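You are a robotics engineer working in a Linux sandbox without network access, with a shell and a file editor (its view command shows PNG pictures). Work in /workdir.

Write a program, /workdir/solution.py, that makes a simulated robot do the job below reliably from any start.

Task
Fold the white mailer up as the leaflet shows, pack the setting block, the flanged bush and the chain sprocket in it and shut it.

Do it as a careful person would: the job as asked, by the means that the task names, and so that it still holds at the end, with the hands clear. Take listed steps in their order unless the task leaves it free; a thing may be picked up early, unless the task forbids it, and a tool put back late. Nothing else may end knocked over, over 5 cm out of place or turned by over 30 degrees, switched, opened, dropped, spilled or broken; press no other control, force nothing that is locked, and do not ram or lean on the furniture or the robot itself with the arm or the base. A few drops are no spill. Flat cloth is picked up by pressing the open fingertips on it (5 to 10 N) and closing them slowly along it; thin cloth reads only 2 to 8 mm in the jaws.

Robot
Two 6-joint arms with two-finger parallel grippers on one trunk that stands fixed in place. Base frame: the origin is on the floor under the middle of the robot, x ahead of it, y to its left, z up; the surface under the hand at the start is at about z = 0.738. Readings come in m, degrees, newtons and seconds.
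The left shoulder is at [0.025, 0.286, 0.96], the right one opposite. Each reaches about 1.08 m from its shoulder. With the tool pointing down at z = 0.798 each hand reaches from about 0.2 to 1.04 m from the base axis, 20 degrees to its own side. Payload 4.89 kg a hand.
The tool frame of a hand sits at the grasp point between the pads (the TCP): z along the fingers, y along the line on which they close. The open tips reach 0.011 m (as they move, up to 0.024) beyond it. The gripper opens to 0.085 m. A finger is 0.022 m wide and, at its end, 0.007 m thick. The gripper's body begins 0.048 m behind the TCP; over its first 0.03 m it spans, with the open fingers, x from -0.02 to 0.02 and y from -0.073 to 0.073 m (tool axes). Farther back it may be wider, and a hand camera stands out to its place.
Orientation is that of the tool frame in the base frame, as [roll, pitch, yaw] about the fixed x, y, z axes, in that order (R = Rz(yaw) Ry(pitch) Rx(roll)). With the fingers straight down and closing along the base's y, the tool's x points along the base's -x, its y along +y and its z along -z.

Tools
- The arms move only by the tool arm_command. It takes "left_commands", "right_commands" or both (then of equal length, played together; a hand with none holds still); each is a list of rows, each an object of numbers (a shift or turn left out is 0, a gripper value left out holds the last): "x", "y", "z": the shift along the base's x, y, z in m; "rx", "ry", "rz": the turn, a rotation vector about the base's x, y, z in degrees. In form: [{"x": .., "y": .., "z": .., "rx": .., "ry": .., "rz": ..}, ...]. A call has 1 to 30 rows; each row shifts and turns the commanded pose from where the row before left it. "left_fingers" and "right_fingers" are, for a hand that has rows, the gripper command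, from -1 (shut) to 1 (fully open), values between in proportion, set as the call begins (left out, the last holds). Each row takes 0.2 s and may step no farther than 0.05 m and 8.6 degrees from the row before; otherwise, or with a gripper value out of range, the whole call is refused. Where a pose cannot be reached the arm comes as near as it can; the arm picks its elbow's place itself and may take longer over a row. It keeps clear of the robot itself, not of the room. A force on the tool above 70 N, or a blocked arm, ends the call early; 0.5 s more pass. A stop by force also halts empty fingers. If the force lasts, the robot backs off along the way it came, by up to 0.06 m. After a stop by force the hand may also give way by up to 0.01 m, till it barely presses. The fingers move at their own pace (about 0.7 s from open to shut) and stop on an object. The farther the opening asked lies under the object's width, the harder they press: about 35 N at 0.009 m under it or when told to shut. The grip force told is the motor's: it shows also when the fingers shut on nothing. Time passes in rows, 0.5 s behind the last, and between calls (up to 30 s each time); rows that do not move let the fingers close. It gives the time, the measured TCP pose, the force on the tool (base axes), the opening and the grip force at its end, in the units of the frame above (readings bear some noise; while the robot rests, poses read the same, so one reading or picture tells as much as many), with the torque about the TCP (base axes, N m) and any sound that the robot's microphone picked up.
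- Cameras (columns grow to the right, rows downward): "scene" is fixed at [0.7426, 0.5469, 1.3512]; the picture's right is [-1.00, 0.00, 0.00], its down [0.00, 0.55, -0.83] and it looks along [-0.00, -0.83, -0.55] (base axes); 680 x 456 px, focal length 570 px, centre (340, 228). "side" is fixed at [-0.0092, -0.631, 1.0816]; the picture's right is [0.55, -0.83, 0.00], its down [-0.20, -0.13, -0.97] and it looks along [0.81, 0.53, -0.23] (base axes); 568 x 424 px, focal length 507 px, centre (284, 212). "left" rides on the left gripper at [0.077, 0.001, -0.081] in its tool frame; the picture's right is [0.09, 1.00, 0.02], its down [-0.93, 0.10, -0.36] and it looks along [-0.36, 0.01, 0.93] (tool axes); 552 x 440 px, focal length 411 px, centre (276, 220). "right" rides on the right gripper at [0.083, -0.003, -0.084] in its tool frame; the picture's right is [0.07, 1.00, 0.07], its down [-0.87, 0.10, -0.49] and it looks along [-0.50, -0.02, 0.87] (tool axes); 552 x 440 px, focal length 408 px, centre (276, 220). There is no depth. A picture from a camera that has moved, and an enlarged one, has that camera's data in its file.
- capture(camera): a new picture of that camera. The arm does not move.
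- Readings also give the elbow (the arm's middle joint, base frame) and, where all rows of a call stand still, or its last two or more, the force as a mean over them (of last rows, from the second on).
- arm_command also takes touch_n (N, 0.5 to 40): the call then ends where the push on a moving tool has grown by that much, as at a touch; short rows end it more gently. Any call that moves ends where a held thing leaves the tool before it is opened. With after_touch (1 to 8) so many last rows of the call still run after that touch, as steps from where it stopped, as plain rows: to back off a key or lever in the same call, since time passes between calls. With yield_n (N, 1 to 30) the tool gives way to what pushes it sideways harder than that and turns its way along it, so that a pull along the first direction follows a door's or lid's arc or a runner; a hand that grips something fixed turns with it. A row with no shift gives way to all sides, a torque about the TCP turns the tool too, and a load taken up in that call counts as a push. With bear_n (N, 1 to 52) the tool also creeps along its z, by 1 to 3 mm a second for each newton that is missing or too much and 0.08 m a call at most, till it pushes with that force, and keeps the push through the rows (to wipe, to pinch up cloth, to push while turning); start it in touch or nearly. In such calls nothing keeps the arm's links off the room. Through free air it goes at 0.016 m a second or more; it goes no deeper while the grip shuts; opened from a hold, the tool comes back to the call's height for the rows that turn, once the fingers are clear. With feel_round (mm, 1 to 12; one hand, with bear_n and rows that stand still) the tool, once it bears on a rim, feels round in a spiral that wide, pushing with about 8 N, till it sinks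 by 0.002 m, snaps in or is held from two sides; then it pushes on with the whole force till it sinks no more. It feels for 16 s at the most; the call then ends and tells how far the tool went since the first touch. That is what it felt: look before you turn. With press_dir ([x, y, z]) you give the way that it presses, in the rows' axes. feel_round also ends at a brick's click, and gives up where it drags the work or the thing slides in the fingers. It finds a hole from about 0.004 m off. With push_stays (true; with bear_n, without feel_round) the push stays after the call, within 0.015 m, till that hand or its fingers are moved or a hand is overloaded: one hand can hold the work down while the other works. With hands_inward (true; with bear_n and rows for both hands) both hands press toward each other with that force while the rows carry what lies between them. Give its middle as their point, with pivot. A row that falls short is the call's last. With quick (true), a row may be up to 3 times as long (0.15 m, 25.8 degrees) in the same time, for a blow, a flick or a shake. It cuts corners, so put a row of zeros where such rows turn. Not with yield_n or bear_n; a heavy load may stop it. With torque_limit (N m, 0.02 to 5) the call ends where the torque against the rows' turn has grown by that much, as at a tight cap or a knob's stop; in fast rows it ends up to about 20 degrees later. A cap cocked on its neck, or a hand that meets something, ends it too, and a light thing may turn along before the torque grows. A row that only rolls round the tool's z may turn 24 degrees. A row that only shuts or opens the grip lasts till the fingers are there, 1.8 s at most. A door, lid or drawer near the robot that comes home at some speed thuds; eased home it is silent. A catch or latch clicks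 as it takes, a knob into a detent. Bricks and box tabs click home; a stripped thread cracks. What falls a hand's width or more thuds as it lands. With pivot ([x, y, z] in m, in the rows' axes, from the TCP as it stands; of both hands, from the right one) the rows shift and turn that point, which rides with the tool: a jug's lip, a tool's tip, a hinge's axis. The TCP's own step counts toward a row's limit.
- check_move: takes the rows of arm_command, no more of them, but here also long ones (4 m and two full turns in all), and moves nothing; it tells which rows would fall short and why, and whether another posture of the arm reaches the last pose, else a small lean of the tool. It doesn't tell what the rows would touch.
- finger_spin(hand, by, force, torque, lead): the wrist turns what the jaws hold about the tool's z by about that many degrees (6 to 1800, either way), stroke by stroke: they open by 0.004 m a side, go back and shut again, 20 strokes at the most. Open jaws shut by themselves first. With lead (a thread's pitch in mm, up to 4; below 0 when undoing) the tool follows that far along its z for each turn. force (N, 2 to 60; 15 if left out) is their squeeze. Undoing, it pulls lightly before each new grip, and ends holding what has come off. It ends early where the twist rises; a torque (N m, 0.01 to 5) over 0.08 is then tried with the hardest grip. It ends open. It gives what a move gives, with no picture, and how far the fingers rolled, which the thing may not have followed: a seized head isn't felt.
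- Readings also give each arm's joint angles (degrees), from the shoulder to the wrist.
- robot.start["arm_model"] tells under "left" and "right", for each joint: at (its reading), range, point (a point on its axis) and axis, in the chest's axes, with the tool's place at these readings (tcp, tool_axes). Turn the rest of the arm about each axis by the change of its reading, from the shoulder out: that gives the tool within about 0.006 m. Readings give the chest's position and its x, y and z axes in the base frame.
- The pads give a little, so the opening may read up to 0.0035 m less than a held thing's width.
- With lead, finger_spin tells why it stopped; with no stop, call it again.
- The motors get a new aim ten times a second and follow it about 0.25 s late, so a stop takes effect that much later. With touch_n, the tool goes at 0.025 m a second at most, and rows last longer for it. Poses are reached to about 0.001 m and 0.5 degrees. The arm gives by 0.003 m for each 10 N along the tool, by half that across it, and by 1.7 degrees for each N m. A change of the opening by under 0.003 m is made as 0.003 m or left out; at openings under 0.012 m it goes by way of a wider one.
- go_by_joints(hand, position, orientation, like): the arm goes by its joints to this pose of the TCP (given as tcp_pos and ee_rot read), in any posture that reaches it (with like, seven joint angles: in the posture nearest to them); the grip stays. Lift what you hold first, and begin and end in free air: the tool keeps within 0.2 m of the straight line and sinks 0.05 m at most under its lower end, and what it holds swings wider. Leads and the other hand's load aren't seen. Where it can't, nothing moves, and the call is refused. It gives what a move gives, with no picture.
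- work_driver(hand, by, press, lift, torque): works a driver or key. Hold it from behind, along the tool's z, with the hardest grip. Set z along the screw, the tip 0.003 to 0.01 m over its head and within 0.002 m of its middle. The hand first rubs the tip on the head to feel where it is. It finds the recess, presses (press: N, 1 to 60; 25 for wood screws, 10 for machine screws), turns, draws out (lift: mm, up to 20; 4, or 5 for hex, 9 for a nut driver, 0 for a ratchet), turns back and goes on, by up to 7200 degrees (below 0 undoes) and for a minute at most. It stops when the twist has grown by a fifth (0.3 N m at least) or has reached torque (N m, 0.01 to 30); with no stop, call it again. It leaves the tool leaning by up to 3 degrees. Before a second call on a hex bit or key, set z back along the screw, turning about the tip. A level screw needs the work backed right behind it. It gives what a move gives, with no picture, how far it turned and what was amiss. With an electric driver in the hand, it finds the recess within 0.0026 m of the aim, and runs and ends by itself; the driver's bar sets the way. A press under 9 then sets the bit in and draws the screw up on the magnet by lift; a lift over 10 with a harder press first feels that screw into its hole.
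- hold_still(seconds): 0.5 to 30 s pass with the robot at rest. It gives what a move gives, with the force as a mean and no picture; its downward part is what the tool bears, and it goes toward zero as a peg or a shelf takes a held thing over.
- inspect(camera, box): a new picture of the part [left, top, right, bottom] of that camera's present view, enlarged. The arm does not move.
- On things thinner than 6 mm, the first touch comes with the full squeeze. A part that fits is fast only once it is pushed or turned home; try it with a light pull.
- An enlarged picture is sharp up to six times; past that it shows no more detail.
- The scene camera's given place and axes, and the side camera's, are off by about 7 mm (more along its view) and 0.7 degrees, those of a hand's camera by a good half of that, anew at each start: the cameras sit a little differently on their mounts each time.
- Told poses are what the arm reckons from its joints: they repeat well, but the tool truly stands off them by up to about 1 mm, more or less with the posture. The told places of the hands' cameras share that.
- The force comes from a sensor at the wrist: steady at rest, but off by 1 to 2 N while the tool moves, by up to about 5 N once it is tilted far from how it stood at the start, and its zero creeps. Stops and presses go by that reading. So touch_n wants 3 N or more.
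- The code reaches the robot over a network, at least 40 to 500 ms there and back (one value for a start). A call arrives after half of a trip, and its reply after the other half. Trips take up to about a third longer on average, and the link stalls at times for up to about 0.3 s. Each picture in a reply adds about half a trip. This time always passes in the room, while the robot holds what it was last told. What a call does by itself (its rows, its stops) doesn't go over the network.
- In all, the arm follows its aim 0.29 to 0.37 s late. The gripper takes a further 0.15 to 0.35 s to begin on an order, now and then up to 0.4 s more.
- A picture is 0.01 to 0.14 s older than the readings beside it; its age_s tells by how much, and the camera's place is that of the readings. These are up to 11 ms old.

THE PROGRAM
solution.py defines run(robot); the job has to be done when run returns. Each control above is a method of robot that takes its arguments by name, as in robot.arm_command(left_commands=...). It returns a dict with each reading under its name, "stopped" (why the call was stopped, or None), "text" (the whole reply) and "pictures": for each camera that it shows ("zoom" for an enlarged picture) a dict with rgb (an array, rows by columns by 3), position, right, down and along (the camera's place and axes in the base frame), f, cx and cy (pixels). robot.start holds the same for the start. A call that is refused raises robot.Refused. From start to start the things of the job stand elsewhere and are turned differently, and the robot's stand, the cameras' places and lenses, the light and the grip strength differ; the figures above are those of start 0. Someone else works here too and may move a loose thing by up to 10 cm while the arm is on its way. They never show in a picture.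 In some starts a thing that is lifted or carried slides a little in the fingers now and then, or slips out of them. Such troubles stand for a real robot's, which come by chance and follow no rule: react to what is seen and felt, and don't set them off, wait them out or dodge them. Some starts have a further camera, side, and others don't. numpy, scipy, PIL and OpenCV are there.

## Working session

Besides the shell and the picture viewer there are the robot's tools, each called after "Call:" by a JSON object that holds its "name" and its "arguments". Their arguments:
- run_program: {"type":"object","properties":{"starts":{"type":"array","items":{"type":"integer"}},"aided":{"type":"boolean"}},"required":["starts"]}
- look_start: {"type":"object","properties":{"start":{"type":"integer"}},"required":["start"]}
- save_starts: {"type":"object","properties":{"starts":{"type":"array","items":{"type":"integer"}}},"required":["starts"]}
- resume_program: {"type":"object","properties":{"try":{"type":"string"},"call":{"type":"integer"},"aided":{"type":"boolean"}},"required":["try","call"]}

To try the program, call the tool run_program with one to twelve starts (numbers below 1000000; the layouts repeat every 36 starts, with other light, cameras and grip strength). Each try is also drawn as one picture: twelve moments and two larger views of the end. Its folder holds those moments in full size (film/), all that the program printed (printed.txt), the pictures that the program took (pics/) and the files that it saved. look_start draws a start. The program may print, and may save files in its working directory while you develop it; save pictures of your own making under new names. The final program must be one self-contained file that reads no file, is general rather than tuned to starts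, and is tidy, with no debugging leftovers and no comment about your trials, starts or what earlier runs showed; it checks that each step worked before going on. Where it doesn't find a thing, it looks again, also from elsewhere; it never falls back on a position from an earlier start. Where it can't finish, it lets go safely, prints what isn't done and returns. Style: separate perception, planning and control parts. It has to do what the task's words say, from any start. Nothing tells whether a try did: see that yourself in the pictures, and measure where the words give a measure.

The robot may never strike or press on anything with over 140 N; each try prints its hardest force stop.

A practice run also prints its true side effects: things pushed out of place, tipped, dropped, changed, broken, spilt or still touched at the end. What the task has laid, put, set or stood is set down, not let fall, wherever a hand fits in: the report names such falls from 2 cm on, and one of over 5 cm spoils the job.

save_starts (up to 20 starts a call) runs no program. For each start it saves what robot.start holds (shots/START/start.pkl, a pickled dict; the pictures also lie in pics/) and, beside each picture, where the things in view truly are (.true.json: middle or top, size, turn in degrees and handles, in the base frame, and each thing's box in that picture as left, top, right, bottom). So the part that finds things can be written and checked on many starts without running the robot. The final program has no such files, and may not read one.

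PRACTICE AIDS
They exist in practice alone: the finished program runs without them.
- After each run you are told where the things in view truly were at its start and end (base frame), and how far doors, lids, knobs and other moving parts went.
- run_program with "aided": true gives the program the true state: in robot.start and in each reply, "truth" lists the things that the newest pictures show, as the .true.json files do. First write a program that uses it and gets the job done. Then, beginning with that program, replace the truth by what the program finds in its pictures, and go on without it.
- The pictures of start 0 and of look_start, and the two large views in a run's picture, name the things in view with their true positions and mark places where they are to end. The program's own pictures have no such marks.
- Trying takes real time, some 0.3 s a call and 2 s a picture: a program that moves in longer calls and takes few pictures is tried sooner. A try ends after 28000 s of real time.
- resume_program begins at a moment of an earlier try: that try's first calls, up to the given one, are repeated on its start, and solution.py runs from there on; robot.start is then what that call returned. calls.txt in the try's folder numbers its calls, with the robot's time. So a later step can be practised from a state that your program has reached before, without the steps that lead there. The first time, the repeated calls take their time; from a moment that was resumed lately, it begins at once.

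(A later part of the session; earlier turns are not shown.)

```bash
cd /workdir; cat src/d_control.py src/c0_arm.py src/z_debug.py
```

```text
# ======================================================================================
# Control
# ======================================================================================

class Rig:
    """The link to the robot: turns paths of poses into rows and keeps the latest readings."""

    def __init__(self, robot):
        self.robot = robot
        self.reading = robot.start
        self.sounds = ""
        self.left, self.right = Hand(self, "left", -1), Hand(self, "right", 1)
        self.hands = (self.left, self.right)

    def on(self, side):
        return self.right if side > 0 else self.left

    def call(self, control, **arguments):
        try:
            reply = getattr(self.robot, control)(**arguments)
        except self.robot.Refused as refusal:
            raise Trouble(f"{control} was refused: {refusal}") from refusal
        if "left_tcp_pos" in reply:
            self.reading = reply
        self.sounds += str(reply.get("heard") or "")
        return reply

    def wait(self, seconds):
        self.call("hold_still", seconds=seconds)

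    def move(self, paths, openings=None, step=30.0, turn_step=7.0, wary=False, **options):
        """Lead the hands through their poses, in step; True if a touch ended the move.

        After a stop by force they feel their way on warily, and give up if they meet anything.
        """
        hands = list(paths)
        rows, last = [], [hand.aim for hand in hands]
        for goal in zip(*paths.values()):
            goal = [rigid(p) for p in goal]
            spans = [np.linalg.norm(difference(a, b), axis=1) for a, b in zip(last, goal)]
            count = max(1, int(np.ceil(np.max(np.array(spans) / (step, turn_step)))))
            rows += [[between(a, b, (k + 1) / count) for a, b in zip(last, goal)]
                     for k in range(count)]
            last = goal
        for hand, opening in (openings or {}).items():
            options[hand.name + "_fingers"] = float(np.clip(opening / 42.5 - 1, -1, 1))
        for first in range(0, len(rows), 30):
            batch = rows[first:first + 30]
            commands = {hand.name + "_commands": [hand.row_to(row[k]) for row in batch]
                        for k, hand in enumerate(hands)}
            reply = self.call("arm_command", **commands, **options)
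            if not reply["stopped"] and "out of reach" not in reply["text"]:
                continue
            for hand in hands:
                hand.aim = hand.pose
            why = reply["stopped"] or "a pose is out of reach"
            if "left the tool" in why and any(hand.loaded for hand in hands):
                raise Slipped(why)
            if "force on the tool changed" in why:
                return True
            gaps = [np.linalg.norm(difference(hands[0].aim, row[0])) for row in batch]
            rest = dict(zip(hands, zip(*rows[first + int(np.argmin(gaps)):])))
            if "left the tool" in why:
                return self.move(rest, None, step, turn_step, wary, **options)
            if wary or "passed its limit" not in why:
                raise Trouble(why)
            if {"touch_n", "bear_n"} & options.keys():
                return self.move(rest, None, step, turn_step, True, **options)
            if self.move(rest, None, 4.0, 2.0, True, touch_n=40, **options):
                raise Trouble(why)
            break
        return False


class Hand:
    """One arm with its gripper and camera. `side` is -1 for the left one, 1 for the right."""

    def __init__(self, rig, name, side):
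        self.rig, self.name, self.side = rig, name, side
        self.arm = Arm(rig.reading["arm_model"][name], rig.reading["chest position"])
        self.aim = self.pose
        self.camera = Camera(inverse(self.pose) @ told_pose(rig.reading["pictures"][name]))
        self.loaded = False

    def read(self, what):
        return np.array(self.rig.reading[f"{self.name}_{what}"], float)

    @property
    def pose(self):
        axes = Rotation.from_euler("xyz", self.read("ee_rot"), degrees=True).as_matrix()
        return pose(axes, self.read("tcp_pos") * 1000) @ shift(0, 0, TIP)

    @property
    def opening(self):
        return float(self.read("gripper_width")) * 1000

    @property
    def joints(self):
        return self.read("joint angles")[Arm.MOVING]

    @property
    def other(self):
        return self.rig.on(-self.side)

    def row_to(self, goal):
        moved, turned = difference(backed(self.aim, TIP), backed(goal, TIP))
        self.aim = goal
        return dict(zip(("x", "y", "z", "rx", "ry", "rz"), map(float, [*moved / 1000, *turned])))

    def move(self, *poses, opening=None, **options):
        return self.rig.move({self: poses}, None if opening is None else {self: opening}, **options)

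    def settle(self):
        """In free air, take out what the hand stands off its aim."""
        goal, self.aim = self.aim, self.pose
        self.move(goal)

    def fly(self, goal, opening=None):
        """Go straight through free air, turning the way that the wrist's range allows."""
        goal, self.aim = rigid(goal), self.pose
        start, end = self.joints, self.arm.posture(goal)
        if end is None:
            raise Trouble(f"the {self.name} arm has no posture for a pose")
        shares = np.linspace(0, 1, int(np.abs(end - start).max() / 15) + 2)[1:-1]
        way = [pose(self.arm.forward(start + (end - start) * share)[0][:3, :3],
                    between(self.aim, goal, share)[:3, 3]) for share in shares]
        self.move(*way, goal, goal, opening=opening, step=45.0, turn_step=8.0)
        if opening is not None and abs(self.opening - opening) > 4:
            self.grip(opening)

    def travel(self, goal, floor, opening=None):
        """Fly up to the height `floor`, over to the goal and, with the fingers set, down to it."""
        for way, fingers in ((self.pose, None), (goal, opening)):
            if way[2, 3] < floor - 5:
                self.fly(self.arm.drawn_in(raised(way, floor - way[2, 3])), fingers)
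        self.fly(goal, opening)

    def take_posture(self, joints):
        goal = backed(self.arm.forward(joints)[0], TIP)
        angles = Rotation.from_matrix(goal[:3, :3]).as_euler("xyz", degrees=True)
        self.rig.call("go_by_joints", hand=self.name, position=(goal[:3, 3] / 1000).tolist(),
                      orientation=angles.tolist(), like=np.insert(joints, 2, 0.0).tolist())
        self.aim = self.pose

    def swing(self, goal, flipped):
        """Go by the joints from the usual posture to the one with the wrist flipped, or back.

        In two legs the hand strays less from a straight line; if the first is refused, one must do.
        """
        start, end = self.joints, self.arm.posture(goal, flipped)
        if end is None:
            raise Trouble(f"the {self.name} arm has no posture for a pose")
        with contextlib.suppress(Trouble):
            self.take_posture(self.arm.short_of_flip(start, end))
        self.take_posture(end)

    def grip(self, opening):
        self.move(self.aim, opening=opening)
        return self.opening

    def press(self, force, rows=6):
        """Bear down with this force, and keep it while the other hand works."""
        self.move(*[self.aim] * rows, bear_n=force, press_dir=[0, 0, -1], push_stays=True)
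        self.aim = self.pose

    def sink(self, depth, most_force):
        """Go down against a resistance under which the arm gives; returns how far it went."""
        top = self.pose[2, 3]
        for _ in range(20):
            left = depth - (top - self.pose[2, 3])
            if left < 0.7 or self.read("force")[2] > most_force:
                break
            self.move(*[raised(self.aim, -min(left / 2.2, 3.5))] * 2)
        self.move(raised(self.aim, self.pose[2, 3] - self.aim[2, 3] - 1))
        return top - self.pose[2, 3]

    def lift(self, height):
        self.aim = self.pose
        self.move(raised(self.aim, height))

    def picture(self):
        picture = self.rig.call("capture", camera=self.name)["pictures"][self.name]
        hidden = [apply(self.pose, body) for body in finger_bodies(self.opening)]
        hidden += [apply(self.other.pose, body)
                   for body in finger_bodies(self.other.opening) + WRIST_BODIES]
        return View(picture, self.camera, hidden)

    def look(self, viewpoint):
        self.fly(self.arm.drawn_in(viewpoint), 0)
        return self.picture()


# ======================================================================================
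# Planning
# ======================================================================================

class Arm:
    """An arm's kinematics, from the model that the robot tells."""

    MOVING = [0, 1, 3, 4, 5, 6]

    def __init__(self, model, chest):
        self.known = np.array(model["at"], float)[self.MOVING]
        self.limits = np.array(model["range"], float)[self.MOVING]
        self.points = (np.array(model["point"])[self.MOVING] + chest) * 1000
        self.axes = unit(np.array(model["axis"])[self.MOVING])
        self.hand = pose(Rotation.from_matrix(np.array(model["tool_axes"]).T).as_matrix(),
                         (np.array(model["tcp"]) + chest) * 1000) @ shift(0, 0, TIP)

    def forward(self, joints):
        """The hand's pose, and a point and the direction of each joint's axis."""
        frame, points, axes = np.eye(4), [], []
        for point, axis, angle in zip(self.points, self.axes, joints - self.known):
            points.append(apply(frame, point))
            axes.append(frame[:3, :3] @ axis)
            frame = frame @ turn(axis, angle, point)
        return frame @ self.hand, np.array(points), np.array(axes)

    def follow(self, goal, joints):
        """The joint angles near the given ones that reach the pose, and whether they do."""
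        for _ in range(30):
            reached, points, axes = self.forward(joints)
            moved, turned = difference(reached, goal)
            error = np.r_[moved, 300 * np.radians(turned)]
            if np.linalg.norm(error) < 0.5:
                return joints, True
            jacobian = np.vstack([np.cross(axes, reached[:3, 3] - points).T, 300 * axes.T])
            change = jacobian.T @ np.linalg.solve(jacobian @ jacobian.T + 10 * np.eye(6), error)
            joints = joints + np.degrees(change / max(1, np.abs(change).max() / 0.3))
        return joints, False

    def posture(self, goal, flipped=False):
        """Joint angles for the pose with the elbow up, or None if it is out of reach."""
        goal = rigid(goal)
        lean = np.cross(self.hand[:3, 2], goal[:3, 2])
        angle = np.degrees(np.arctan2(np.linalg.norm(lean), self.hand[:3, 2] @ goal[:3, 2]))
        unrolled = pose(rotation(unit(lean) * angle) @ self.hand[:3, :3], goal[:3, 3])
        joints = self.known
        for share in (0.34, 0.67, 1.0):
            joints, _ = self.follow(between(self.hand, unrolled, share), joints)
        roll = yaw_of(inverse(unrolled) @ goal) * np.sign(self.axes[5] @ self.hand[:3, 2])
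        joints = joints + np.array([0, 0, 0, 0, 0, roll])
        if flipped:
            joints = joints * (1, 1, 1, 1, -1, 1) + (0, 0, 0, -180, 0, 180)
        joints, reached = self.follow(goal, joints)
        joints[5] = wrap(joints[5])
        return joints if reached and self.slack(joints) > 0 else None

    @staticmethod
    def short_of_flip(start, end):
        """The posture on the way between the two in which the wrist is still bent as usual."""
        return start + (end - start) * (20 - start[4]) / (end[4] - start[4])

    def slack(self, joints):
        """How far the joint nearest to its end is from it."""
        return min((joints - self.limits[:, 0]).min(), (self.limits[:, 1] - joints).min())

    def reaches(self, *goals):
        """Whether all the poses are reached with some range to spare."""
        postures = (self.posture(goal) for goal in goals)
        return all(joints is not None and self.slack(joints) > 10 for joints in postures)

    def drawn_in(self, goal):
        """The pose, moved toward the shoulder as far as reach asks for."""
        inward = unit((self.points[0] - goal[:3, 3]) * (1, 1, 0))
        nearer = (shift(*inward * distance) @ goal for distance in range(0, 200, 15))
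        return next((candidate for candidate in nearer if self.reaches(candidate)), goal)




import pickle, traceback, sys, io, zlib, base64
RESUME={}; PEEK=(); PEEKCAMS=('scene',)
np.set_printoptions(precision=1,suppress=True,linewidth=200)
_run=run
_short=lambda n: n if isinstance(n,str) else 'lr'[n[1]>0]+n[0].replace('front ','f').replace('back ','b')
def _tname(n):
    if isinstance(n,str): return 'white mailer '+{'front':'front wall','back':'back wall','flap':'tuck flap'}.get(n,n)
    return 'white mailer '+('left ','right ')[n[1]>0]+{'wing':'lid wing','outer':'outer wall','inner':'inner wall','top':'wall top'}.get(n[0],n[0])
class _P(pickle.Pickler):
    def persistent_id(self,o):
        if o is self.robot: return 'robot'
        if isinstance(o,type) and globals().get(o.__name__) is o: return o.__name__
class _U(pickle.Unpickler):
    def persistent_load(self,k): return self.robot if k=='robot' else globals()[k]
def run(robot):
    out=[]; log=open('log.txt','w'); S={}
    def L(*a): print(*a,file=log,flush=True)
    call=Rig.call; n=[0]
    def call2(self,control,**a):
        r=call(self,control,**a); n[0]+=1; S['r']=r
        if control!='capture':
            who=[f.name for f in traceback.extract_stack() if f.name in vars(Job)][-1:]
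            job=S.get('job'); F=job.mailer.frame if job and job.mailer else np.eye(4)
            hs=[h for h in self.hands if h.name+'_commands' in a or a.get('hand')==h.name]
            extra=[l[:170] for l in r['text'].split('\n') if not l.startswith(('left_','right_','chest','time_s','left joints','right joints','stops so far'))]
            L('  ',n[0],r['time_s'],*who,*[k for k in ('bear_n','touch_n','like') if k in a],*[f"{h.name[0]} {apply(inverse(F),h.pose[:3,3])} e{F[:3,:3].T@(h.pose-h.aim)[:3,3]} F{F[:3,:3].T@h.read('force')} w{h.opening:.1f}" for h in hs],*(['!!']+extra if extra else []))
            if who and who[0] in PEEK: peek()
        return r
    def peek():
        T={}
        for c in PEEKCAMS:
            n[0]+=1; T.update({t['name']:t for t in robot.capture(camera=c).get('truth') or []})
        L('      ',*[f"{_short(k)}={T[_tname(k)]['now']:.1f}" for k in PANELS if k!='base' and _tname(k) in T and abs(T[_tname(k)]['now'])>2],*[T[k][q] for k in T if k=='white mailer' for q in ('centre','yaw')])
    globals().update(peek=peek,L=L)
    Rig.call=call2
    pic=Hand.picture
    def pic2(self):
        v=pic(self); r=S['r']
        out.append(dict(tag=[f.name for f in traceback.extract_stack() if f.name in vars(Job)],call=n[0],hand=self.name,pic=r['pictures'][self.name],poses={k.name:(k.pose,k.opening) for k in self.rig.hands},truth=r.get('truth'),mount=self.camera.mount,error=self.camera.error,wood=self.camera.wood)); v.o=out[-1]
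        return v
    Hand.picture=pic2
    def report(job,names,T):
        m=job.mailer; s=f"#{len(out)-1} call {n[0]} agr {m.agreement:.2f} {m.frame[:3,3]} {yaw_of(m.frame):.1f}"
        if 'white mailer' in T:
            fr=panel_frames(m.frame,m.folds)
            E=[apply(m.frame,(0,0,1.5))-np.array(T['white mailer']['centre'])*1000]+[apply(m.frame,PANELS[k].hinge)-np.array(T[_tname(k)]['pivot'])*1000 for k in ('front','back',('outer',1),('outer',-1)) if _tname(k) in T]
            s+=f" err {m.frame[:3,:3].T@np.mean(E,0)} {wrap(yaw_of(m.frame)-T['white mailer']['yaw']):.1f}"
        L('SEE',s,*[f"{_short(k)}={m.folds[k]:.0f}"+(f"/{T[_tname(k)]['now']:.0f}" if _tname(k) in T else '') for k in names])
    obs=Job.observe
    def obs2(self,hand,vp,creases=(),cases=({},),**k):
        g=(self.mailer.frame,dict(self.mailer.folds),creases,cases); i=len(out)
        try: obs(self,hand,vp,creases,cases,**k)
        except Trouble as t:
            if 'not seen' not in str(t) or not out[-1]['truth']: raise
            L('NOT SEEN')
        finally:
            for o in out[i:]: o['guess']=g
        for o in out[i:]: o['fit']=(self.mailer.frame,dict(self.mailer.folds))
        T={t['name']:t for o in out[i:] for t in o['truth'] or []}; report(self,creases,T); m=self.mailer
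        if 'white mailer' in T:
            c=np.array(T['white mailer']['centre'])*1000
            if np.linalg.norm((c-m.frame[:3,3])[:2])>3.5: L('FIXED place'); m.frame=level(*c[:2],m.frame[2,3],T['white mailer']['yaw'])
            for q in creases:
                if _tname(q) in T and abs(T[_tname(q)]['now']-m.folds[q])>10: L('FIXED',q); m.folds[q]=T[_tname(q)]['now']
        return m.folds
    Job.observe=obs2
    cal=Job.calibrate
    def cal2(self,views,*a):
        r=cal(self,views,*a)
        if r: report(self,(),{t['name']:t for v in views for t in v.o['truth'] or []})
        L('CAL',r,*[np.round(h.camera.error,2).tolist() for h in self.hands],self.mailer and round(np.linalg.norm(self.mailer.frame[:3,0]),4)); return r
    Job.calibrate=cal2
    find=Part.find
    def find2(self,views,*a,**k):
        r=find(self,views,*a,**k); T={t['name']:t for v in views for t in v.o['truth'] or []}
        L('PART',f'#{len(out)-1}',self.name,r,*([self.place,round(yaw_of(self.frame)),self.size] if r else []),*(['err',self.place[:2]-np.array(T[self.name]['centre'][:2])*1000] if r and self.name in T else [])); return r
    Part.find=find2
    st=Job.steps
    def st2(self):
        S['job']=self
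        def wrapstep(f):
            def g():
                L('STEP',f.__name__,'call',n[0])
                b=io.BytesIO(); p=_P(b); p.robot=robot; keep=self.rig.reading; self.rig.reading={k:v for k,v in keep.items() if k not in('pictures','truth')}; p.dump((self.__dict__,f.__name__,n[0])); self.rig.reading=keep
                open(f'state_{f.__name__}_{n[0]}.txt','wb').write(base64.b64encode(zlib.compress(b.getvalue())))
                try: f()
                except Trouble: L(traceback.format_exc()); print('at call',n[0],[x.name for x in traceback.extract_tb(sys.exc_info()[2]) if x.name in vars(Job)]); raise
            return g
        todo=st(self); names=[f.__name__ for a,f in todo]
        return [(a,wrapstep(f)) for a,f in todo[names.index(S.get('first',names[0])):names.index(globals().get('LAST') or names[-1])+1]]
    if RESUME:
        def init2(self,robot):
            u=_U(io.BytesIO(zlib.decompress(base64.b64decode(RESUME)))); u.robot=robot
            self.__dict__,S['first'],n[0]=u.load(); S['first']=globals().get('FIRST') or S['first']; n[0]=globals().get('CALL') or n[0]
        Job.__init__=init2
    Job.steps=st2
    try: _run(robot)
    finally:
        pickle.dump(out,open('views.pkl','wb'))
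        if S['job'].bench: L('BENCH',S['job'].bench.frame[:3,3],round(yaw_of(S['job'].bench.frame)+90,1))
def adopt(job,x,y,yaw,**folds):
    job.rig.reading=job.rig.robot.start
    for h in job.hands: h.aim=h.pose
    m=job.mailer; m.frame=level(x,y,m.frame[2,3],yaw)@inverse(rigid(m.frame))@m.frame
    m.folds.update({k:folds[_short(k)] for k in PANELS if _short(k) in folds})
```

```bash
cd /workdir; cat src/a_geometry.py src/b1_shapes.py src/b3_things.py
```

```text
"""Fold the white mailer, pack the three parts in it and shut it.

Lengths are in millimetres and angles in degrees. A pose is a 4x4 matrix. A hand's pose has
the tool's axes and its origin between the tips of the shut fingers.

The mailer's frame lies on the bench under the middle of its base: x to its right, y from the
front wall toward the lid. The bench's frame lies on its front edge: x along it, y inward.
"""
import contextlib
import itertools

import cv2
import numpy as np
from scipy.spatial.transform import Rotation

# ======================================================================================
# Geometry
# ======================================================================================

X, Y, Z = np.eye(3)
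TIP = 24.0  # shut fingertips beyond the TCP


class Trouble(Exception):
    """A step did not work."""


class Slipped(Trouble):
    """A held part left the fingers."""


def unit(vectors):
    vectors = np.asarray(vectors, float)
    return vectors / (np.linalg.norm(vectors, axis=-1, keepdims=True) + 1e-12)


def cos_sin(angle):
    return np.cos(np.radians(angle)), np.sin(np.radians(angle))


def wrap(angle, period=360.0):
    return (angle + period / 2) % period - period / 2


def pose(axes, origin):
    matrix = np.eye(4)
    matrix[:3, :3], matrix[:3, 3] = axes, origin
    return matrix


def shift(x, y, z):
    return pose(np.eye(3), (x, y, z))


def rotation(vector):
    return cv2.Rodrigues(np.radians(np.asarray(vector, float)))[0]


def turn(axis, angle, through=(0, 0, 0)):
    axes = rotation(unit(axis) * angle)
    return pose(axes, np.asarray(through) - axes @ through)


def level(x, y, z, yaw):
    return pose(rotation(Z * yaw), (x, y, z))


def yaw_of(frame):
    return np.degrees(np.arctan2(frame[1, 0], frame[0, 0]))


def apply(frame, points):
    return np.asarray(points, float) @ frame[:3, :3].T + frame[:3, 3]


def inverse(frame):
    return np.linalg.inv(frame)


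def rigid(frame):
    return pose(frame[:3, :3] / np.linalg.norm(frame[:3, 0]), frame[:3, 3])


def difference(start, end):
    """The shift and the rotation vector that lead from one pose to another."""
    turned = Rotation.from_matrix(rigid(end)[:3, :3] @ rigid(start)[:3, :3].T)
    return end[:3, 3] - start[:3, 3], turned.as_rotvec(degrees=True)


def between(start, end, share):
    moved, turned = difference(start, end)
    return pose(rotation(turned * share) @ start[:3, :3], start[:3, 3] + moved * share)


def steps(first, last, step):
    return np.linspace(first, last, int(np.ceil(abs(last - first) / step)) + 1)


def at_height(points, z):
    points = np.asarray(points, float)
    return np.concatenate([points, np.full(points.shape[:-1] + (1,), float(z))], -1)


def tool(point, along, camera_side, contact=(0, 0, 0)):
    """The hand's pose that points `along` and puts its own point `contact` on `point`."""
    z = unit(along)
    x = unit(camera_side - z * (z @ camera_side))
    axes = np.stack([x, np.cross(z, x), z], 1)
    return pose(axes, np.asarray(point, float) - axes @ contact)


def backed(hand_pose, distance):
    return hand_pose @ shift(0, 0, -distance)


def raised(hand_pose, height):
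    return shift(0, 0, height) @ hand_pose


def tip_level(opening):
    """The z of the fingertips in the hand's frame: the linkage draws them back as it opens."""
    return np.sqrt(57.0 ** 2 - (opening / 2 - 6) ** 2) - 56.7


# ======================================================================================
# Shapes of the mailer and of the hands
# ======================================================================================

CARD = 3.0
WALL_Y, EAR_X, SIDE_X, WING_X = 51.5, 80.0, 83.0, 72.0  # creases
LID_Z, LID_LENGTH = 51.0, 99.5


def mirrored(half):
    """The whole outline, from its right half."""
    return half + [(-x, y) for x, y in reversed(half) if x]


class Panel:
    """A piece of the flat blank between creases, hinged to its parent."""

    def __init__(self, parent, hinge, axis, outline):
        self.parent, self.hinge, self.axis = parent, np.array([*hinge, CARD / 2]), axis
        self.outline = np.array(outline, float)
        if cv2.contourArea(self.outline.astype("f4"), True) < 0:
            self.outline = self.outline[::-1]
        points, outward = [], []
        for a, b in zip(self.outline, np.roll(self.outline, -1, 0)):
            count = max(1, round(np.linalg.norm(b - a) / 4))
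            points += [a + (b - a) * (k + 0.5) / count for k in range(count)]
            outward += [unit([b[1] - a[1], a[0] - b[0]])] * count
        self.rim, self.outward = np.array(points), np.array(outward)


def cut_panels():
    panels = {
        "base": Panel(None, (0, 0), X, mirrored([(83, -51.5), (83, 51.5)])),
        "front": Panel("base", (0, -WALL_Y), -X, mirrored(
            [(0, -89.5), (5.5, -91), (9.5, -95), (11, -100.5), (80.5, -100.5), (80.5, -51.5)])),
        "back": Panel("base", (0, WALL_Y), X, mirrored([(80.5, 51.5), (80.5, 101)])),
        "lid": Panel("back", (0, 101), X, mirrored([(73, 101), (73, 200.5)])),
        "flap": Panel("lid", (0, 200.5), X, mirrored(
            [(67.5, 200.5), (67.5, 221), (66, 229), (61, 236.5), (54, 241.3), (46, 243)])),
    }
    ear = [(80.5, 54.8), (123.5, 54.8), (127.5, 58.8), (127.5, 82.3), (102.5, 96.5), (80.5, 98.5)]
    wing = [(73, 103.3), (78.5, 104.3), (85, 107.8), (92, 114), (99, 122.5), (105.5, 133),
            (112, 145.3), (112, 179.5), (73, 193.3)]
    for side in (-1, 1):
        for name, parent, hinge, outline in (
                ("front ear", "front", EAR_X, [(x, -y) for x, y in ear]),
                ("back ear", "back", EAR_X, ear),
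                ("wing", "lid", WING_X, wing),
                ("outer", "base", SIDE_X, [(83, -53), (133, -53), (133, 53), (83, 53)]),
                ("top", ("outer", side), 133, [(133, -49), (139, -49), (139, 49), (133, 49)]),
                ("inner", ("top", side), 139, [(139, -49), (186.3, -46), (186.3, -10), (189.3, -8),
                                               (189.3, 8), (186.3, 10), (186.3, 46), (139, 49)])):
            panels[name, side] = Panel(parent, (side * hinge, 0), -side * Y,
                                       np.array(outline) * (side, 1))
    return panels


def within(outline, points):
    """How deep each point lies inside an outline; negative outside."""
    contour = np.asarray(outline, "f4")
    return np.array([cv2.pointPolygonTest(contour, (float(p[0]), float(p[1])), True)
                     for p in points])


PANELS = cut_panels()
CUT_EDGES = {name: np.max([within(other.outline, panel.rim + 0.8 * panel.outward)
                           for other in PANELS.values()], 0) < 0 for name, panel in PANELS.items()}
BLANK = np.array(mirrored(
    [(0, -89.5), (11, -100.5), (80.5, -100.5), (102.5, -96.5), (127.5, -82.3), (127.5, -53),
     (186.3, -46), (189.3, 0), (186.3, 46), (127.5, 53), (127.5, 82.3), (102.5, 96.5), (73, 102),
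     (92, 114), (112, 145.3), (112, 179.5), (73, 193.3), (67.5, 221), (61, 236.5), (46, 243)]))


def panel_frames(frame, folds):
    """Each panel's pose, for the mailer's frame and the angles of its creases."""
    frames = {None: frame}
    for name, panel in PANELS.items():
        frames[name] = frames[panel.parent]
        if folds.get(name):
            frames[name] = frames[name] @ turn(panel.axis, folds[name], panel.hinge)
    return frames


def corners(xs, ys, zs):
    return np.array(list(itertools.product(xs, ys, zs)), float)


def finger_bodies(opening):
    """Convex pieces that hold the fingers, as points in the hand's frame."""
    face, tip = opening / 2, tip_level(opening)
    pad = corners((-11, 11), (face, face + 9), (tip, tip - 38))
    joint = corners((-14, 14), (face, face + 31), (tip - 44, tip - 58))
    link = np.vstack([joint, corners((-20, 20), (0, 70), (-88, -100))])
    pieces = [pad, np.vstack([pad * (1, 1, 0) + (0, 0, tip - 22), joint]), link]
    return [piece * (1, side, 1) for side in (-1, 1) for piece in pieces]


WRIST_BODIES = [corners((-38, 38), (-38, 38), (-75, -310)),
                corners((-55, 100), (-22, 22), (-104, -145))]


# ---- the bench -----------------------------------------------------------------------

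def disc(radius):
    return cv2.getStructuringElement(cv2.MORPH_ELLIPSE, (2 * int(radius) + 1,) * 2)


def tones(shades):
    """Brightness and two hues, scaled so that the wood varies alike in all three."""
    return shades @ np.array([(1, 1, 1), (22.2, -22.2, 0), (2.8, 2.8, -5.6)]).T


def woodenness(view, shades, _seen):
    off, floor = (tones(other - view.camera.wood)
                  for other in (blur(shades, 0.7), view.camera.floor))
    short_of_floor = (0.6 * floor - off) @ unit(floor)
    return np.clip(np.minimum(2.6 - np.linalg.norm(off, axis=2), 0.5 + short_of_floor), 0, 1)


def rise_to_wood(view, shades, _seen):
    """How sharply something darker gives way to wood, going away from the robot."""
    return np.gradient(np.clip(shades[..., 0] - view.camera.wood[0], -0.45, -0.05), axis=1)


class Bench:
    """The wooden top round the blank, with its frame.

    `room` tells how far points are from where the top ends or something large stands on it,
    `bare` how far from anything that is neither wood nor the blank.
    """

    def __init__(self, views, blank):
        self.chart = chart = Chart((350, -900), (1300, 900), 2.5)
        z = blank[2, 3]
        card = chart.fill(apply(blank, at_height(BLANK, 0)))
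        covered = cv2.dilate(card, disc(4)) > 0
        ring = (cv2.dilate(card, disc(24)) > 0) & ~covered
        sights = {camera: chart.mosaic([view for view in views if view.camera is camera], z,
                                       lambda view, shades, seen: shades)
                  for camera in {view.camera for view in views}}
        for camera, (shades, seen) in sights.items():
            camera.wood = np.median(shades[ring & seen], 0)
        self.frame = self.front_edge(views, covered, z)
        depth = self.depth_of(at_height(chart.places, z))
        for camera, (shades, seen) in sights.items():
            camera.floor = np.median(shades[(depth < -10) & seen], 0)
        wood = ((chart.mosaic(views, z, woodenness)[0][..., 0] > 0.52) | covered) & (depth > 0)
        wood = cv2.morphologyEx(wood.astype("u1"), cv2.MORPH_OPEN, disc(3))
        top = cv2.morphologyEx(wood, cv2.MORPH_CLOSE, disc(2))
        outlines, _ = cv2.findContours(top, cv2.RETR_EXTERNAL, cv2.CHAIN_APPROX_SIMPLE)
        top = cv2.drawContours(top * 0, [max(outlines, key=cv2.contourArea)], 0, 1, cv2.FILLED)
        self.room = Region(chart, cv2.morphologyEx(top, cv2.MORPH_CLOSE, disc(20)))
        self.bare = Region(chart, top & wood)

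    def front_edge(self, views, covered, z):
        """The line on which the views agree; marks on the floor lie elsewhere in each of them."""
        rises = sum(self.chart.mosaic([view], z, rise_to_wood)[0][..., 0] for view in views)
        rises, lines = blur(rises * ~covered, 0.8), []
        xs, ys = np.meshgrid(np.arange(400.0, 900.0), np.arange(-550.0, 551.0, 5.0))
        for yaw in steps(-30, 30, 0.1):
            places = np.stack([xs - ys * np.tan(np.radians(yaw)), ys], -1)
            support = sample(rises, self.chart.pixels(places)).mean(0)
            lines.append((support.max(), xs[0, np.argmax(support)], yaw))
        support, x, yaw = max(lines)
        if support < 0.08:
            raise Trouble("the bench's front edge is not seen")
        return level(x, 0, z, yaw - 90)

    def depth_of(self, points):
        return apply(inverse(self.frame), points)[..., 1]


# ---- the parts -----------------------------------------------------------------------

def circle(radius, z, centre=(0, 0)):
    return at_height(np.stack(cos_sin(np.arange(0, 360, 10.0)), 1) * radius + centre, z)


def balanced(plus, minus):
    return plus / plus.sum() - minus / minus.sum()


class Part:
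    """One of the things to pack. A kind of part tells what marks it out in a picture."""

    name, radius, grip_width, yaws, least_score = "", 0.0, 0.0, (0,), 0.0
    height = plane = 19.5

    def __init__(self):
        self.frame, self.size, self.packed = None, 1.0, False

    @property
    def place(self):
        return self.frame[:3, 3]

    def match(self, views, chart, z, allowed, variants, eye):
        """The best (score, x, y, yaw, size, height), for a part seen from `eye` relative to it."""
        features, _ = chart.mosaic(views, z + self.plane,
                                   lambda *picture: self.feature(*picture, chart.cell))
        half = chart.cell * round(48 / chart.cell)
        patch, found = Chart((-half, -half), (half + 0.1, half + 0.1), chart.cell), []
        for yaw, size, height in variants:
            def draw(*outlines):
                points = apply(turn(Z, yaw), np.vstack(outlines) * (size, size, 1)) - eye
                points = eye + points * (self.plane - eye[2]) / points[:, 2:]
                return patch.fill(cv2.convexHull(points[:, :2].astype("f4"))[:, 0])
            kernels = np.atleast_3d(self.pattern(draw, height, chart.cell))
            score = sum(correlate(features[..., k], kernels[..., k])
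                        for k in range(kernels.shape[2]))
            found.append((*peak(chart, score * allowed), yaw, size, height))
        return max(found)

    def find(self, views, bench, others, reach=None, strictness=1.0):
        """Look for the part, all over the bench or within reach of where it last was."""
        z = bench.frame[2, 3]
        if reach is None:
            chart, eye = Chart((450, -750), (1200, 750), 1.5), Z * 1e5
        else:
            chart = Chart(self.place[:2] - reach - 45, self.place[:2] + reach + 45, 1.0)
            eye = views[0].eye - self.place
        allowed = bench.room(chart.places) > -10
        allowed &= bench.depth_of(at_height(chart.places, z)) < 560
        for other in others:
            if other is not self and other.frame is not None:
                allowed &= np.linalg.norm(chart.places - other.place[:2], axis=2) > 33
        variants = itertools.product(self.yaws, (0.96, 1.04), [self.height])
        score, x, y, yaw, size, _ = self.match(views, chart, z, allowed, variants, eye)
        if reach is not None:
            yaws = yaw + np.arange(-6, 7, 2) if len(self.yaws) > 1 else self.yaws
            chart = Chart((x - 55, y - 55), (x + 55, y + 55), 0.5)
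            score, x, y, yaw, size, _ = self.match(
                views, chart, z, np.linalg.norm(chart.places - (x, y), axis=2) < 12,
                itertools.product(yaws, (0.92, 0.96, 1.0, 1.04, 1.08), (18, self.height, 21)),
                views[0].eye - (x, y, z))
        if score < self.least_score * (0.6 if reach is None else strictness):
            return False
        self.frame, self.size = level(x, y, z, yaw), size
        return True


class Sprocket(Part):
    """A black toothed disc under a hub."""

    name, radius, grip_width, least_score = "chain sprocket", 24.5, 30.0, 0.6
    plane = 8.0

    @staticmethod
    def feature(view, shades, _seen, _cell):
        return np.clip((view.camera.wood[0] - shades[..., 0] - 0.3) / 0.4, 0, 1)

    @staticmethod
    def pattern(draw, height, cell):
        body = draw(circle(22.5, 0), circle(22.5, 4)) | draw(circle(15, 0), circle(15, height))
        return balanced(body, cv2.dilate(body, disc(9 / cell)) - body)


class Block(Part):
    """A steel block with six holes."""

    name, radius, grip_width, least_score = "setting block", 34.0, 56.0, 0.36
    yaws, width = range(0, 180, 10), 38.0

    @staticmethod
    def feature(_view, shades, seen, cell):
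        return np.clip(contrast(shades.mean(2), seen, 4 / cell), -0.4, 0.3)

    def pattern(self, draw, _height, _cell):
        holes = sum(draw(circle(3.8, self.height, (x, y))) for x in (-17, 0, 17) for y in (-9, 9))
        return balanced(draw(corners((-26, 26), (-17, 17), [self.height])) - holes, holes)


class Bush(Part):
    """A brass tube on a flange: of the wood's colour, so it is told by its round edges."""

    name, radius, grip_width, least_score = "flanged bush", 20.0, 28.0, 0.42

    @staticmethod
    def slopes(image, sigma):
        """Per pixel, the squared slope times the cosine and sine of twice its bearing."""
        dy, dx = np.gradient(np.atleast_3d(blur(image, sigma)), axis=(0, 1))
        return np.stack([(dx * dx - dy * dy).sum(2), (2 * dx * dy).sum(2)], 2)

    def feature(self, _view, shades, _seen, cell):
        slopes = self.slopes(shades, 0.7 / cell) / cell ** 2
        return slopes / (np.linalg.norm(slopes, axis=2, keepdims=True) + 0.08 ** 2)

    def pattern(self, draw, height, cell):
        tube = cv2.dilate(draw(circle(14, 3), circle(14, height)), disc(2 / cell))
        flange, rim, bore = (self.slopes(draw(circle(radius, z)), 0.8 / cell)
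                             for radius, z in ((20, 3), (14, height), (9, height)))
        edges = flange * (1 - tube[..., None]) + rim + 2 * bore
        return edges / np.linalg.norm(edges, axis=2).sum()
```

```bash
cd /workdir; ls runs | tail -15; ls runs/074_start455; tail -50 runs/074_start455/log.txt | cut -c1-220; cat w/off.py; cat w/t11.py; cat w/sum.sh
```

```text
072_start448
072_start449
073_start446
074_start445
074_start451
074_start452
074_start454
074_start455
074_start457
074_start458
074_start460
074_start461
074_start463
074_start464
074_start466
calls.txt
film
film.png
log.txt
pics
printed.txt
solution.py
state_fold_all_ears_181.txt
state_pack_341.txt
state_raise_walls_130.txt
state_roll_sides_237.txt
state_slide_blank_36.txt
state_survey_0.txt
state_turn_to_front_171.txt
views.pkl
   348 732.3 take l [-366.9    5.4  239.5] e[0.5 0.1 0.5] F[ 0.3 -0.8 -0.6] w52.5
   349 734.1 take l [-368.1    5.6  112. ] e[-0.6  0.3 -0.2] F[ 0.8 -0.6 -0.3] w52.5
PART #61 chain sprocket True [650.4 376.1 739. ] 0 1.0
   351 735.9 approach l [-361.3   24.9   52.1] e[ 0.2 -0.2  0.7] F[ 0.  -1.  -0.1] w52.5
PART #62 chain sprocket True [649.9 376.1 739. ] 0 1.0
   353 737.5 approach l [-359.5   31.1   32.1] e[ 0.3 -0.1 -0.6] F[ 0.1 -0.4 -0.9] w52.5
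   354 739.3 take touch_n l [-357.7   39.3    8.8] e[-0.1 -0.1 -0.4] F[ 1.  -0.9 -0.1] w52.5
   355 741.6 take l [-357.7   39.2    8.7] e[-0.2 -0.2 -0.5] F[ 1.1 -0.6  0.1] w28.5
   356 742.6 carry_in l [-357.8   39.3   38.2] e[-0.2 -0.1 -0.9] F[ 0.1 -0.7 -1.6] w28.5
   357 744.9 carry_in l [-214.8    1.    40. ] e[ 0.2 -0.2  0.7] F[-0.1 -0.4 -1.2] w28.5
   358 746.8 carry_in l [-75.2   1.   78. ] e[-42.5 -20.3  10.8] F[-0.1 -0.8 -0.3] w0.0 !! stopped in row 6 (left hand): the held thing left the tool; the commanded pose is now the measured one
   359 748.0 lose l [-75.2   1.  118.1] e[-0.1 -0.   0.2] F[ 0.1 -0.6 -0.5] w0.0
   360 749.8 look_for l [-75.4   1.  238.8] e[-0.2 -0.  -0.2] F[ 0.3 -0.5 -0.8] w0.0
   361 752.1 look_for l [-95.8 -15.7 238.9] e[-0.   0.1 -0.1] F[ 0.4  0.  -0.1] w0.0
   362 753.3 look_for l [-96.2 -15.7 194.5] e[-0.4  0.1  0.2] F[ 0.7 -0.2  0.4] w0.0
PART #63 chain sprocket True [656.7 148.7 739. ] 0 1.08
   364 755.9 observe l [-133.5  -90.3  191.2] e[ 0.6 -0.6  0.9] F[ 0.5 -0.8 -0.9] w0.0
   366 759.1 observe l [-152.    -2.5  176.4] e[-0.3  0.2 -0.5] F[ 0.4 -1.3  0.1] w0.0
SEE #65 call 367 agr 0.96 [681.6  16.2 739. ] -79.0 front=89 back=90 lid=-2
   368 762.8 observe l [-133.9  -89.7  189.9] e[ 0.1  0.  -0.5] F[ 0.  -0.8 -0.5] w0.0
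   370 766.0 observe l [-151.3   -2.8  177.4] e[ 0.4 -0.1  0.5] F[ 0.8 -0.8  0.2] w0.0
SEE #67 call 371 agr 0.95 [681.5  15.7 739. ] -79.1 front=89 back=90 lid=-1
   372 769.6 observe l [-134.4  -89.3  189.4] e[-0.4  0.4 -0.9] F[ 0.4 -0.8 -0.9] w0.0
   374 772.9 observe l [-151.4   -2.9  177.3] e[ 0.4 -0.2  0.4] F[ 0.7 -0.8  0. ] w0.0
SEE #69 call 375 agr 0.95 [681.7  15.9 739. ] -79.1 front=89 back=90 lid=-1
   376 776.5 observe l [-134.8  -89.9  190.7] e[-0.7 -0.2  0.4] F[ 0.9 -0.6 -0.4] w0.0
   378 779.8 observe l [-151.    -3.   176.6] e[ 0.8 -0.3 -0.3] F[ 1.1 -1.1  0.3] w0.0
SEE #71 call 379 agr 0.95 [681.5  16.  739. ] -79.1 front=89 back=90 lid=-1
   380 783.5 observe l [-134.3  -89.5  190.6] e[-0.3  0.3  0.2] F[-0.2 -1.  -0.8] w0.0
   382 786.7 observe l [-151.3   -2.1  176.6] e[ 0.4  0.6 -0.3] F[ 0.4 -1.1  0. ] w0.0
SEE #73 call 383 agr 0.95 [681.8  15.9 739. ] -79.0 front=89 back=90 lid=-2
   384 790.3 observe l [-134.4  -90.   190.3] e[-0.4 -0.3  0. ] F[ 0.4 -1.2 -0.6] w0.0
   386 793.6 observe l [-151.5   -3.1  177.2] e[ 0.3 -0.4  0.3] F[ 0.4 -0.9  0.3] w0.0
SEE #75 call 387 agr 0.95 [681.4  16.1 739. ] -79.0 front=90 back=89 lid=-0
   388 797.2 observe l [-134.3  -89.5  190.4] e[-0.3  0.2  0.1] F[ 0.3 -0.9 -0.3] w0.0
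   390 800.6 observe l [-151.7   -2.3  177.1] e[0.1 0.4 0.2] F[ 0.6 -1.1  0.8] w0.0
SEE #77 call 391 agr 0.95 [681.6  16.  739. ] -79.0 front=90 back=89 lid=-1
Traceback (most recent call last):
  File "solution.py", line 2126, in g
    try: f()
         ~^^
  File "solution.py", line 1927, in pack
    raise Trouble(f"the {part.name} could not be packed")
<run_path>.Trouble: the chain sprocket could not be packed

   392 802.6 withdraw l [-151.9   -2.6  177.2] e[-0.1 -0.1  0.1] F[ 0.5 -1.   0.6] w9.9
   393 807.0 withdraw touch_n l [-188.9   -4.6  258.1] e[ 0.3  0.2 -0.4] F[ 0.5 -1.   0.2] w9.9
   394 808.2 withdraw r [ 405.8 -242.5  327.3] e[0.1 0.1 0. ] F[-0.8  0.3 -0.4] w9.9
   395 812.7 withdraw touch_n r [ 405.6 -242.8  416.8] e[ 0.1 -0.1 -0.2] F[-0.7  0.3 -0.2] w9.9
BENCH [601.   0. 739.] 10.8
import glob,pickle,sys,time
src=''.join(open(f).read() for f in sorted(glob.glob('/workdir/src/[abc]*.py')) if 'b0' not in f)
exec(compile(src,'src','exec'))
np.set_printoptions(precision=2,suppress=True,linewidth=170)
def load(d,name='views.pkl'):
    D=pickle.load(open(d+'/'+name,'rb')); cams={}; V=[]
    for o in D:
        h=o['hand']; k='left' if h=='right' else 'right'
        c=cams.setdefault(h,Camera(o['mount']))
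        P,w=o['poses'][h]; Q,w2=o['poses'][k]
        v=View(o['pic'],c,[apply(P,b) for b in finger_bodies(w)]+[apply(Q,b) for b in finger_bodies(w2)+WRIST_BODIES]); v.o=o; v.tag=o['tag']; V.append(v)
    return V,cams,{t['name']:t for o in D for t in o['truth'] or []}
def overlay(v,m,k=2):
    im=cv2.resize((v.rgb*(0.6+0.4*v.clear[...,None]))[:,:,::-1].astype('u1'),None,fx=k,fy=k,interpolation=cv2.INTER_CUBIC)
    fr=panel_frames(m.frame,m.folds)
    if 1:
        for u in v.project(Edges(v,m.frame,m.folds).points(fr)): cv2.circle(im,tuple(int(x) for x in np.clip(np.round((u+.5)*k-.5),-9,9999)),1,(0,0,255),-1)
    return im
def sheet(ims,nc,f='/workdir/w/a.png'):
    ims=list(ims)
    while len(ims)%nc: ims.append(ims[0]*0)
    cv2.imwrite(f,np.vstack([np.hstack(ims[i:i+nc]) for i in range(0,len(ims),nc)]))
exec(open('/workdir/w/off.py').read())
from multiprocessing import Pool
cv2.setNumThreads(1)
def like(views,mailer):
    face = at_height(Chart((-60, 110), (60, 190), 0.7).places, CARD / 2)
    def prints(angle):
        points = apply(panel_frames(mailer.frame, {**mailer.folds, "lid": angle})["lid"], face)
        P = [sample(view.shades, view.project(points)).mean(2) for view in views]
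        return np.array([(blur(p, 1.5) - blur(p, 6)).ravel() for p in P])
    l,a=max((np.linalg.norm(unit(prints(a)).mean(0)),a) for a in steps(55,100,0.5))
    return 'L%.2f@%.0f rms%s'%(l,a,np.round(1000*prints(max(mailer.folds['lid'],80)).std(1)).astype(int))
def bright(v,g):
    v.rgb=np.clip(np.asarray(v.o['pic']['rgb'],'f4')*g,0,255); v.whiteness = blur(v.rgb @ (-0.5, 0.5, 0.5), 0.7); v.shades=np.log(blur(v.rgb,0.7)+10)
def one(d):
    V,cams,T=load(d); G={}; out=[]
    for i,v in enumerate(V):
        if 'guess' in v.o and v.tag[0] in('shut','fold_lid_edges'): G.setdefault(id(v.o['guess']),[]).append(v); v.i=i
    for g in (1,1.15,1.4):
      o=[]
      for vs in list(G.values())[3:6]:
        vs=vs[:3]; v=vs[0]; v.camera.error=v.o['error']; F,folds,creases,cases=v.o['guess']
        for x in vs: bright(x,g)
        global LID_LOWERED; LID_LOWERED=999
        R=[fit_mailer(vs,search_mailer(vs,Mailer(F,{**folds,**c}),9,4),{"x": 8, "y": 8, "yaw": 4,**{n:8 for n in creases}}) for c in cases]
        o.append(' '.join(f"{m.folds['lid']:.0f}:{m.evidence:.0f}" for m in R[-2:])+f' a{R[-1].agreement:.2f} '+like(vs,R[-1]))
      out.append(f'{d[5:]} {g} '+' | '.join(o))
    return '\n'.join(out)
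if __name__=='__main__':
    with Pool(2) as p:
        for r in p.imap(one,[d for pat in sys.argv[1:] for d in sorted(glob.glob('runs/'+pat+'*'))]): print(r,flush=True)
for d in runs/$1_*; do echo "${d#runs/} | $(tail -1 $d/printed.txt | cut -c1-60) | minagr $(grep SEE $d/log.txt | awk '{print $6}' | sort -n | head -2 | tr '\n' ' ') walls $(grep -c 'raise_wall$' $d/log.txt) ears $(grep -c 'fold_ear$' $d/log.txt) clicks $(grep -c 'click_home bear' $d/log.txt) wings $(grep -c 'fold_wing$' $d/log.txt) press $(grep -c 'press_lid$' $d/log.txt) miss $(grep -c 'PART.*False' $d/log.txt) slip $(grep -c 'left the tool' $d/log.txt) stop $(grep -c 'passed its' $d/log.txt) calF $(grep -c 'CAL False' $d/log.txt)"; done
```

```bash
cd /workdir; cat w/mock.py w/t8.py w/x.py w/sub.py w/ends.py; nproc; df -h . | tail -1
```

```text
import glob,pickle,sys,time,traceback,collections
src=''.join(open(f).read() for f in sorted(glob.glob('/workdir/src/[a-e]*.py')))
exec(compile(src,'src','exec'))
np.set_printoptions(precision=1,suppress=True,linewidth=170)
class R: pass
def trial(k,ex,ang,side,off=0):
    r=R(); r.start=pickle.load(open(f'/workdir/shots/{k}/start.pkl','rb')); job=Job(r); rd=dict(r.start); rd.update(stopped=None,text='',heard='click'); job.rig.reading=rd
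    bad=collections.OrderedDict()
    def setp(h,P,q):
        rd[h.name+'_tcp_pos']=backed(P,TIP)[:3,3]/1000; rd[h.name+'_ee_rot']=Rotation.from_matrix(P[:3,:3]).as_euler('xyz',degrees=True); rd[h.name+'_joint angles']=np.insert(q,2,0)
    def call(control,**a):
        who='/'.join([f.name for f in traceback.extract_stack() if f.name in vars(Job)][-2:]); job.rig.sounds+='click'
        for h in job.hands:
            if control=='go_by_joints' and a['hand']==h.name:
                q=np.array(a['like'])[Arm.MOVING]; setp(h,h.arm.forward(q)[0],q)
            for row in a.get(h.name+'_commands',[]):
                P=h.pose; P=pose(rotation([row[c] for c in('rx','ry','rz')])@P[:3,:3],P[:3,3]+1000*np.array([row[c] for c in 'xyz'])) if a.get('pivot') else (lambda T:pose(rotation([row[c] for c in('rx','ry','rz')])@T[:3,:3],T[:3,3]+1000*np.array([row[c] for c in 'xyz']))@shift(0,0,TIP))(backed(P,TIP))
                q,ok=h.arm.follow(P,h.joints); s=h.arm.slack(q) if ok else -99
                if s<8: bad[who,h.name]=min(bad.get((who,h.name),(99,)),(round(s),str(q)))
                if np.abs(q-h.joints).max()>25: bad[who,h.name,'jump']=str(q)
                setp(h,P,q)
            if h.name+'_commands' in a and np.linalg.norm(difference(h.pose,h.aim))>1: bad[who,h.name,'drift']=np.array(difference(h.pose,h.aim)).ravel()
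            if h.name+'_fingers' in a: rd[h.name+'_gripper_width']=max(.003,(a[h.name+'_fingers']+1)*.0425)
        return rd
    job.rig.call=call
    job.bench=Bench.__new__(Bench); job.bench.frame=level(ex,0,738,-90+ang)@shift(off,0,0); job.side=side
    job.mailer=Mailer(walls_station(job.bench,np.eye(4),side),{n:0 for n in PANELS})
    for h in job.hands: h.picture=lambda:None
    job.calibrate=lambda *a:True; job.feel_blank=lambda:None
    def observe(hand,vp,creases=(),cases=({},),**k):
        [hand.look(x) for x in vp]
        if 'turn_to_front' in [f.name for f in traceback.extract_stack()]: job.mailer.frame=station(job.bench,job.mailer.frame,SIDES_DEPTH)
        return job.mailer.folds
    job.observe=observe
    def after(name,fn):
        f=getattr(job,name)
        def g(*a): r=f(*a); fn(*a); return r
        setattr(job,name,g)
    after('raise_wall',lambda end,s:job.mailer.folds.update({WALLS[end]:81}))
    after('fold_ear',lambda s,end:job.mailer.folds.update({(EARS[end],s):97}))
    after('bend_flap',lambda h:job.mailer.folds.update(flap=50)); after('fold_wing',lambda h:job.mailer.folds.update({('wing',h.side):95})); after('tuck',lambda h:job.mailer.folds.update(LID_TUCKED)); after('press_lid',lambda h:job.mailer.folds.update(LID_SHUT))
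    after('seat_tab',lambda h:job.mailer.folds.update(side_folds(h.side,*SIDE_ROLLED)))
    job.square_walls=lambda h:None; after('roll_sides',lambda:setattr(job.mailer,'frame',station(job.bench,job.mailer.frame,PACKING_DEPTH)))
    for n in ('calibrate_closely','raise_walls','turn_to_front','fold_all_ears','roll_sides','fold_lid_edges','shut'):
        try: getattr(job,n)()
        except Trouble as t:
            if 'stay shut' not in str(t): bad[n]=str(t),[(f.name,f.lineno) for f in traceback.extract_tb(sys.exc_info()[2]) if f.name in vars(Job)][-2:]
    print(k,ex,ang,side,off)
    for a,b in bad.items(): print('    ',a,b)
exec(open('/workdir/w/mock.py').read())
from multiprocessing import Pool
def f(a): trial(*a)
with Pool(4) as p: p.map(f,[(0,ex,ang,-1 if ang>0 else 1) for ex in (580,630) for ang in (-15,-1,1,15)])
_ci=Job.carry_in; DROP={'chain sprocket':(15,-1),'flanged bush':(22,4),'setting block':(-12,-27)}
def carry_in(self,part,grasp):
    if part.name not in DROP: return _ci(self,part,grasp)
    x,y=DROP.pop(part.name); hand=grasp.hand
    over=lambda *p: grasp.at(apply(self.mailer.frame,p),yaw_of(self.mailer.frame))
    hand.move(raised(hand.aim,30)); hand.fly(over(hand.side*215,y,30)); hand.move(over(hand.side*150,y,68),over(x,y,68))
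    hand.loaded=False; hand.grip(hand.opening+6); hand.grip(0); raise Slipped('test')
Job.carry_in=carry_in
def sub(p,*pairs):
    p='/workdir/src/'+p; s=open(p).read()
    for a,b in pairs:
        assert s.count(a)==1,(p,a,s.count(a)); s=s.replace(a,b)
    open(p,'w').write(s)
import sys,glob,cv2,numpy as np
ims=[]
for d in [d for a in sys.argv[1:] for d in sorted(glob.glob('runs/'+a+'*'))]:
    im=cv2.resize(cv2.imread(sorted(glob.glob(d+'/pics/*.png')+glob.glob(d+'/pics/*.jpg'))[-1])[:260,110:450],(300,229))
    cv2.putText(im,d.split('start')[1],(4,22),0,0.8,(0,255,255),2); ims.append(im)
while len(ims)%4: ims.append(ims[0]*0)
cv2.imwrite('w/a.png',np.vstack([np.hstack(ims[i:i+4]) for i in range(0,len(ims),4)]))
2
/dev/vda        252G   13G   69G  16% /
```

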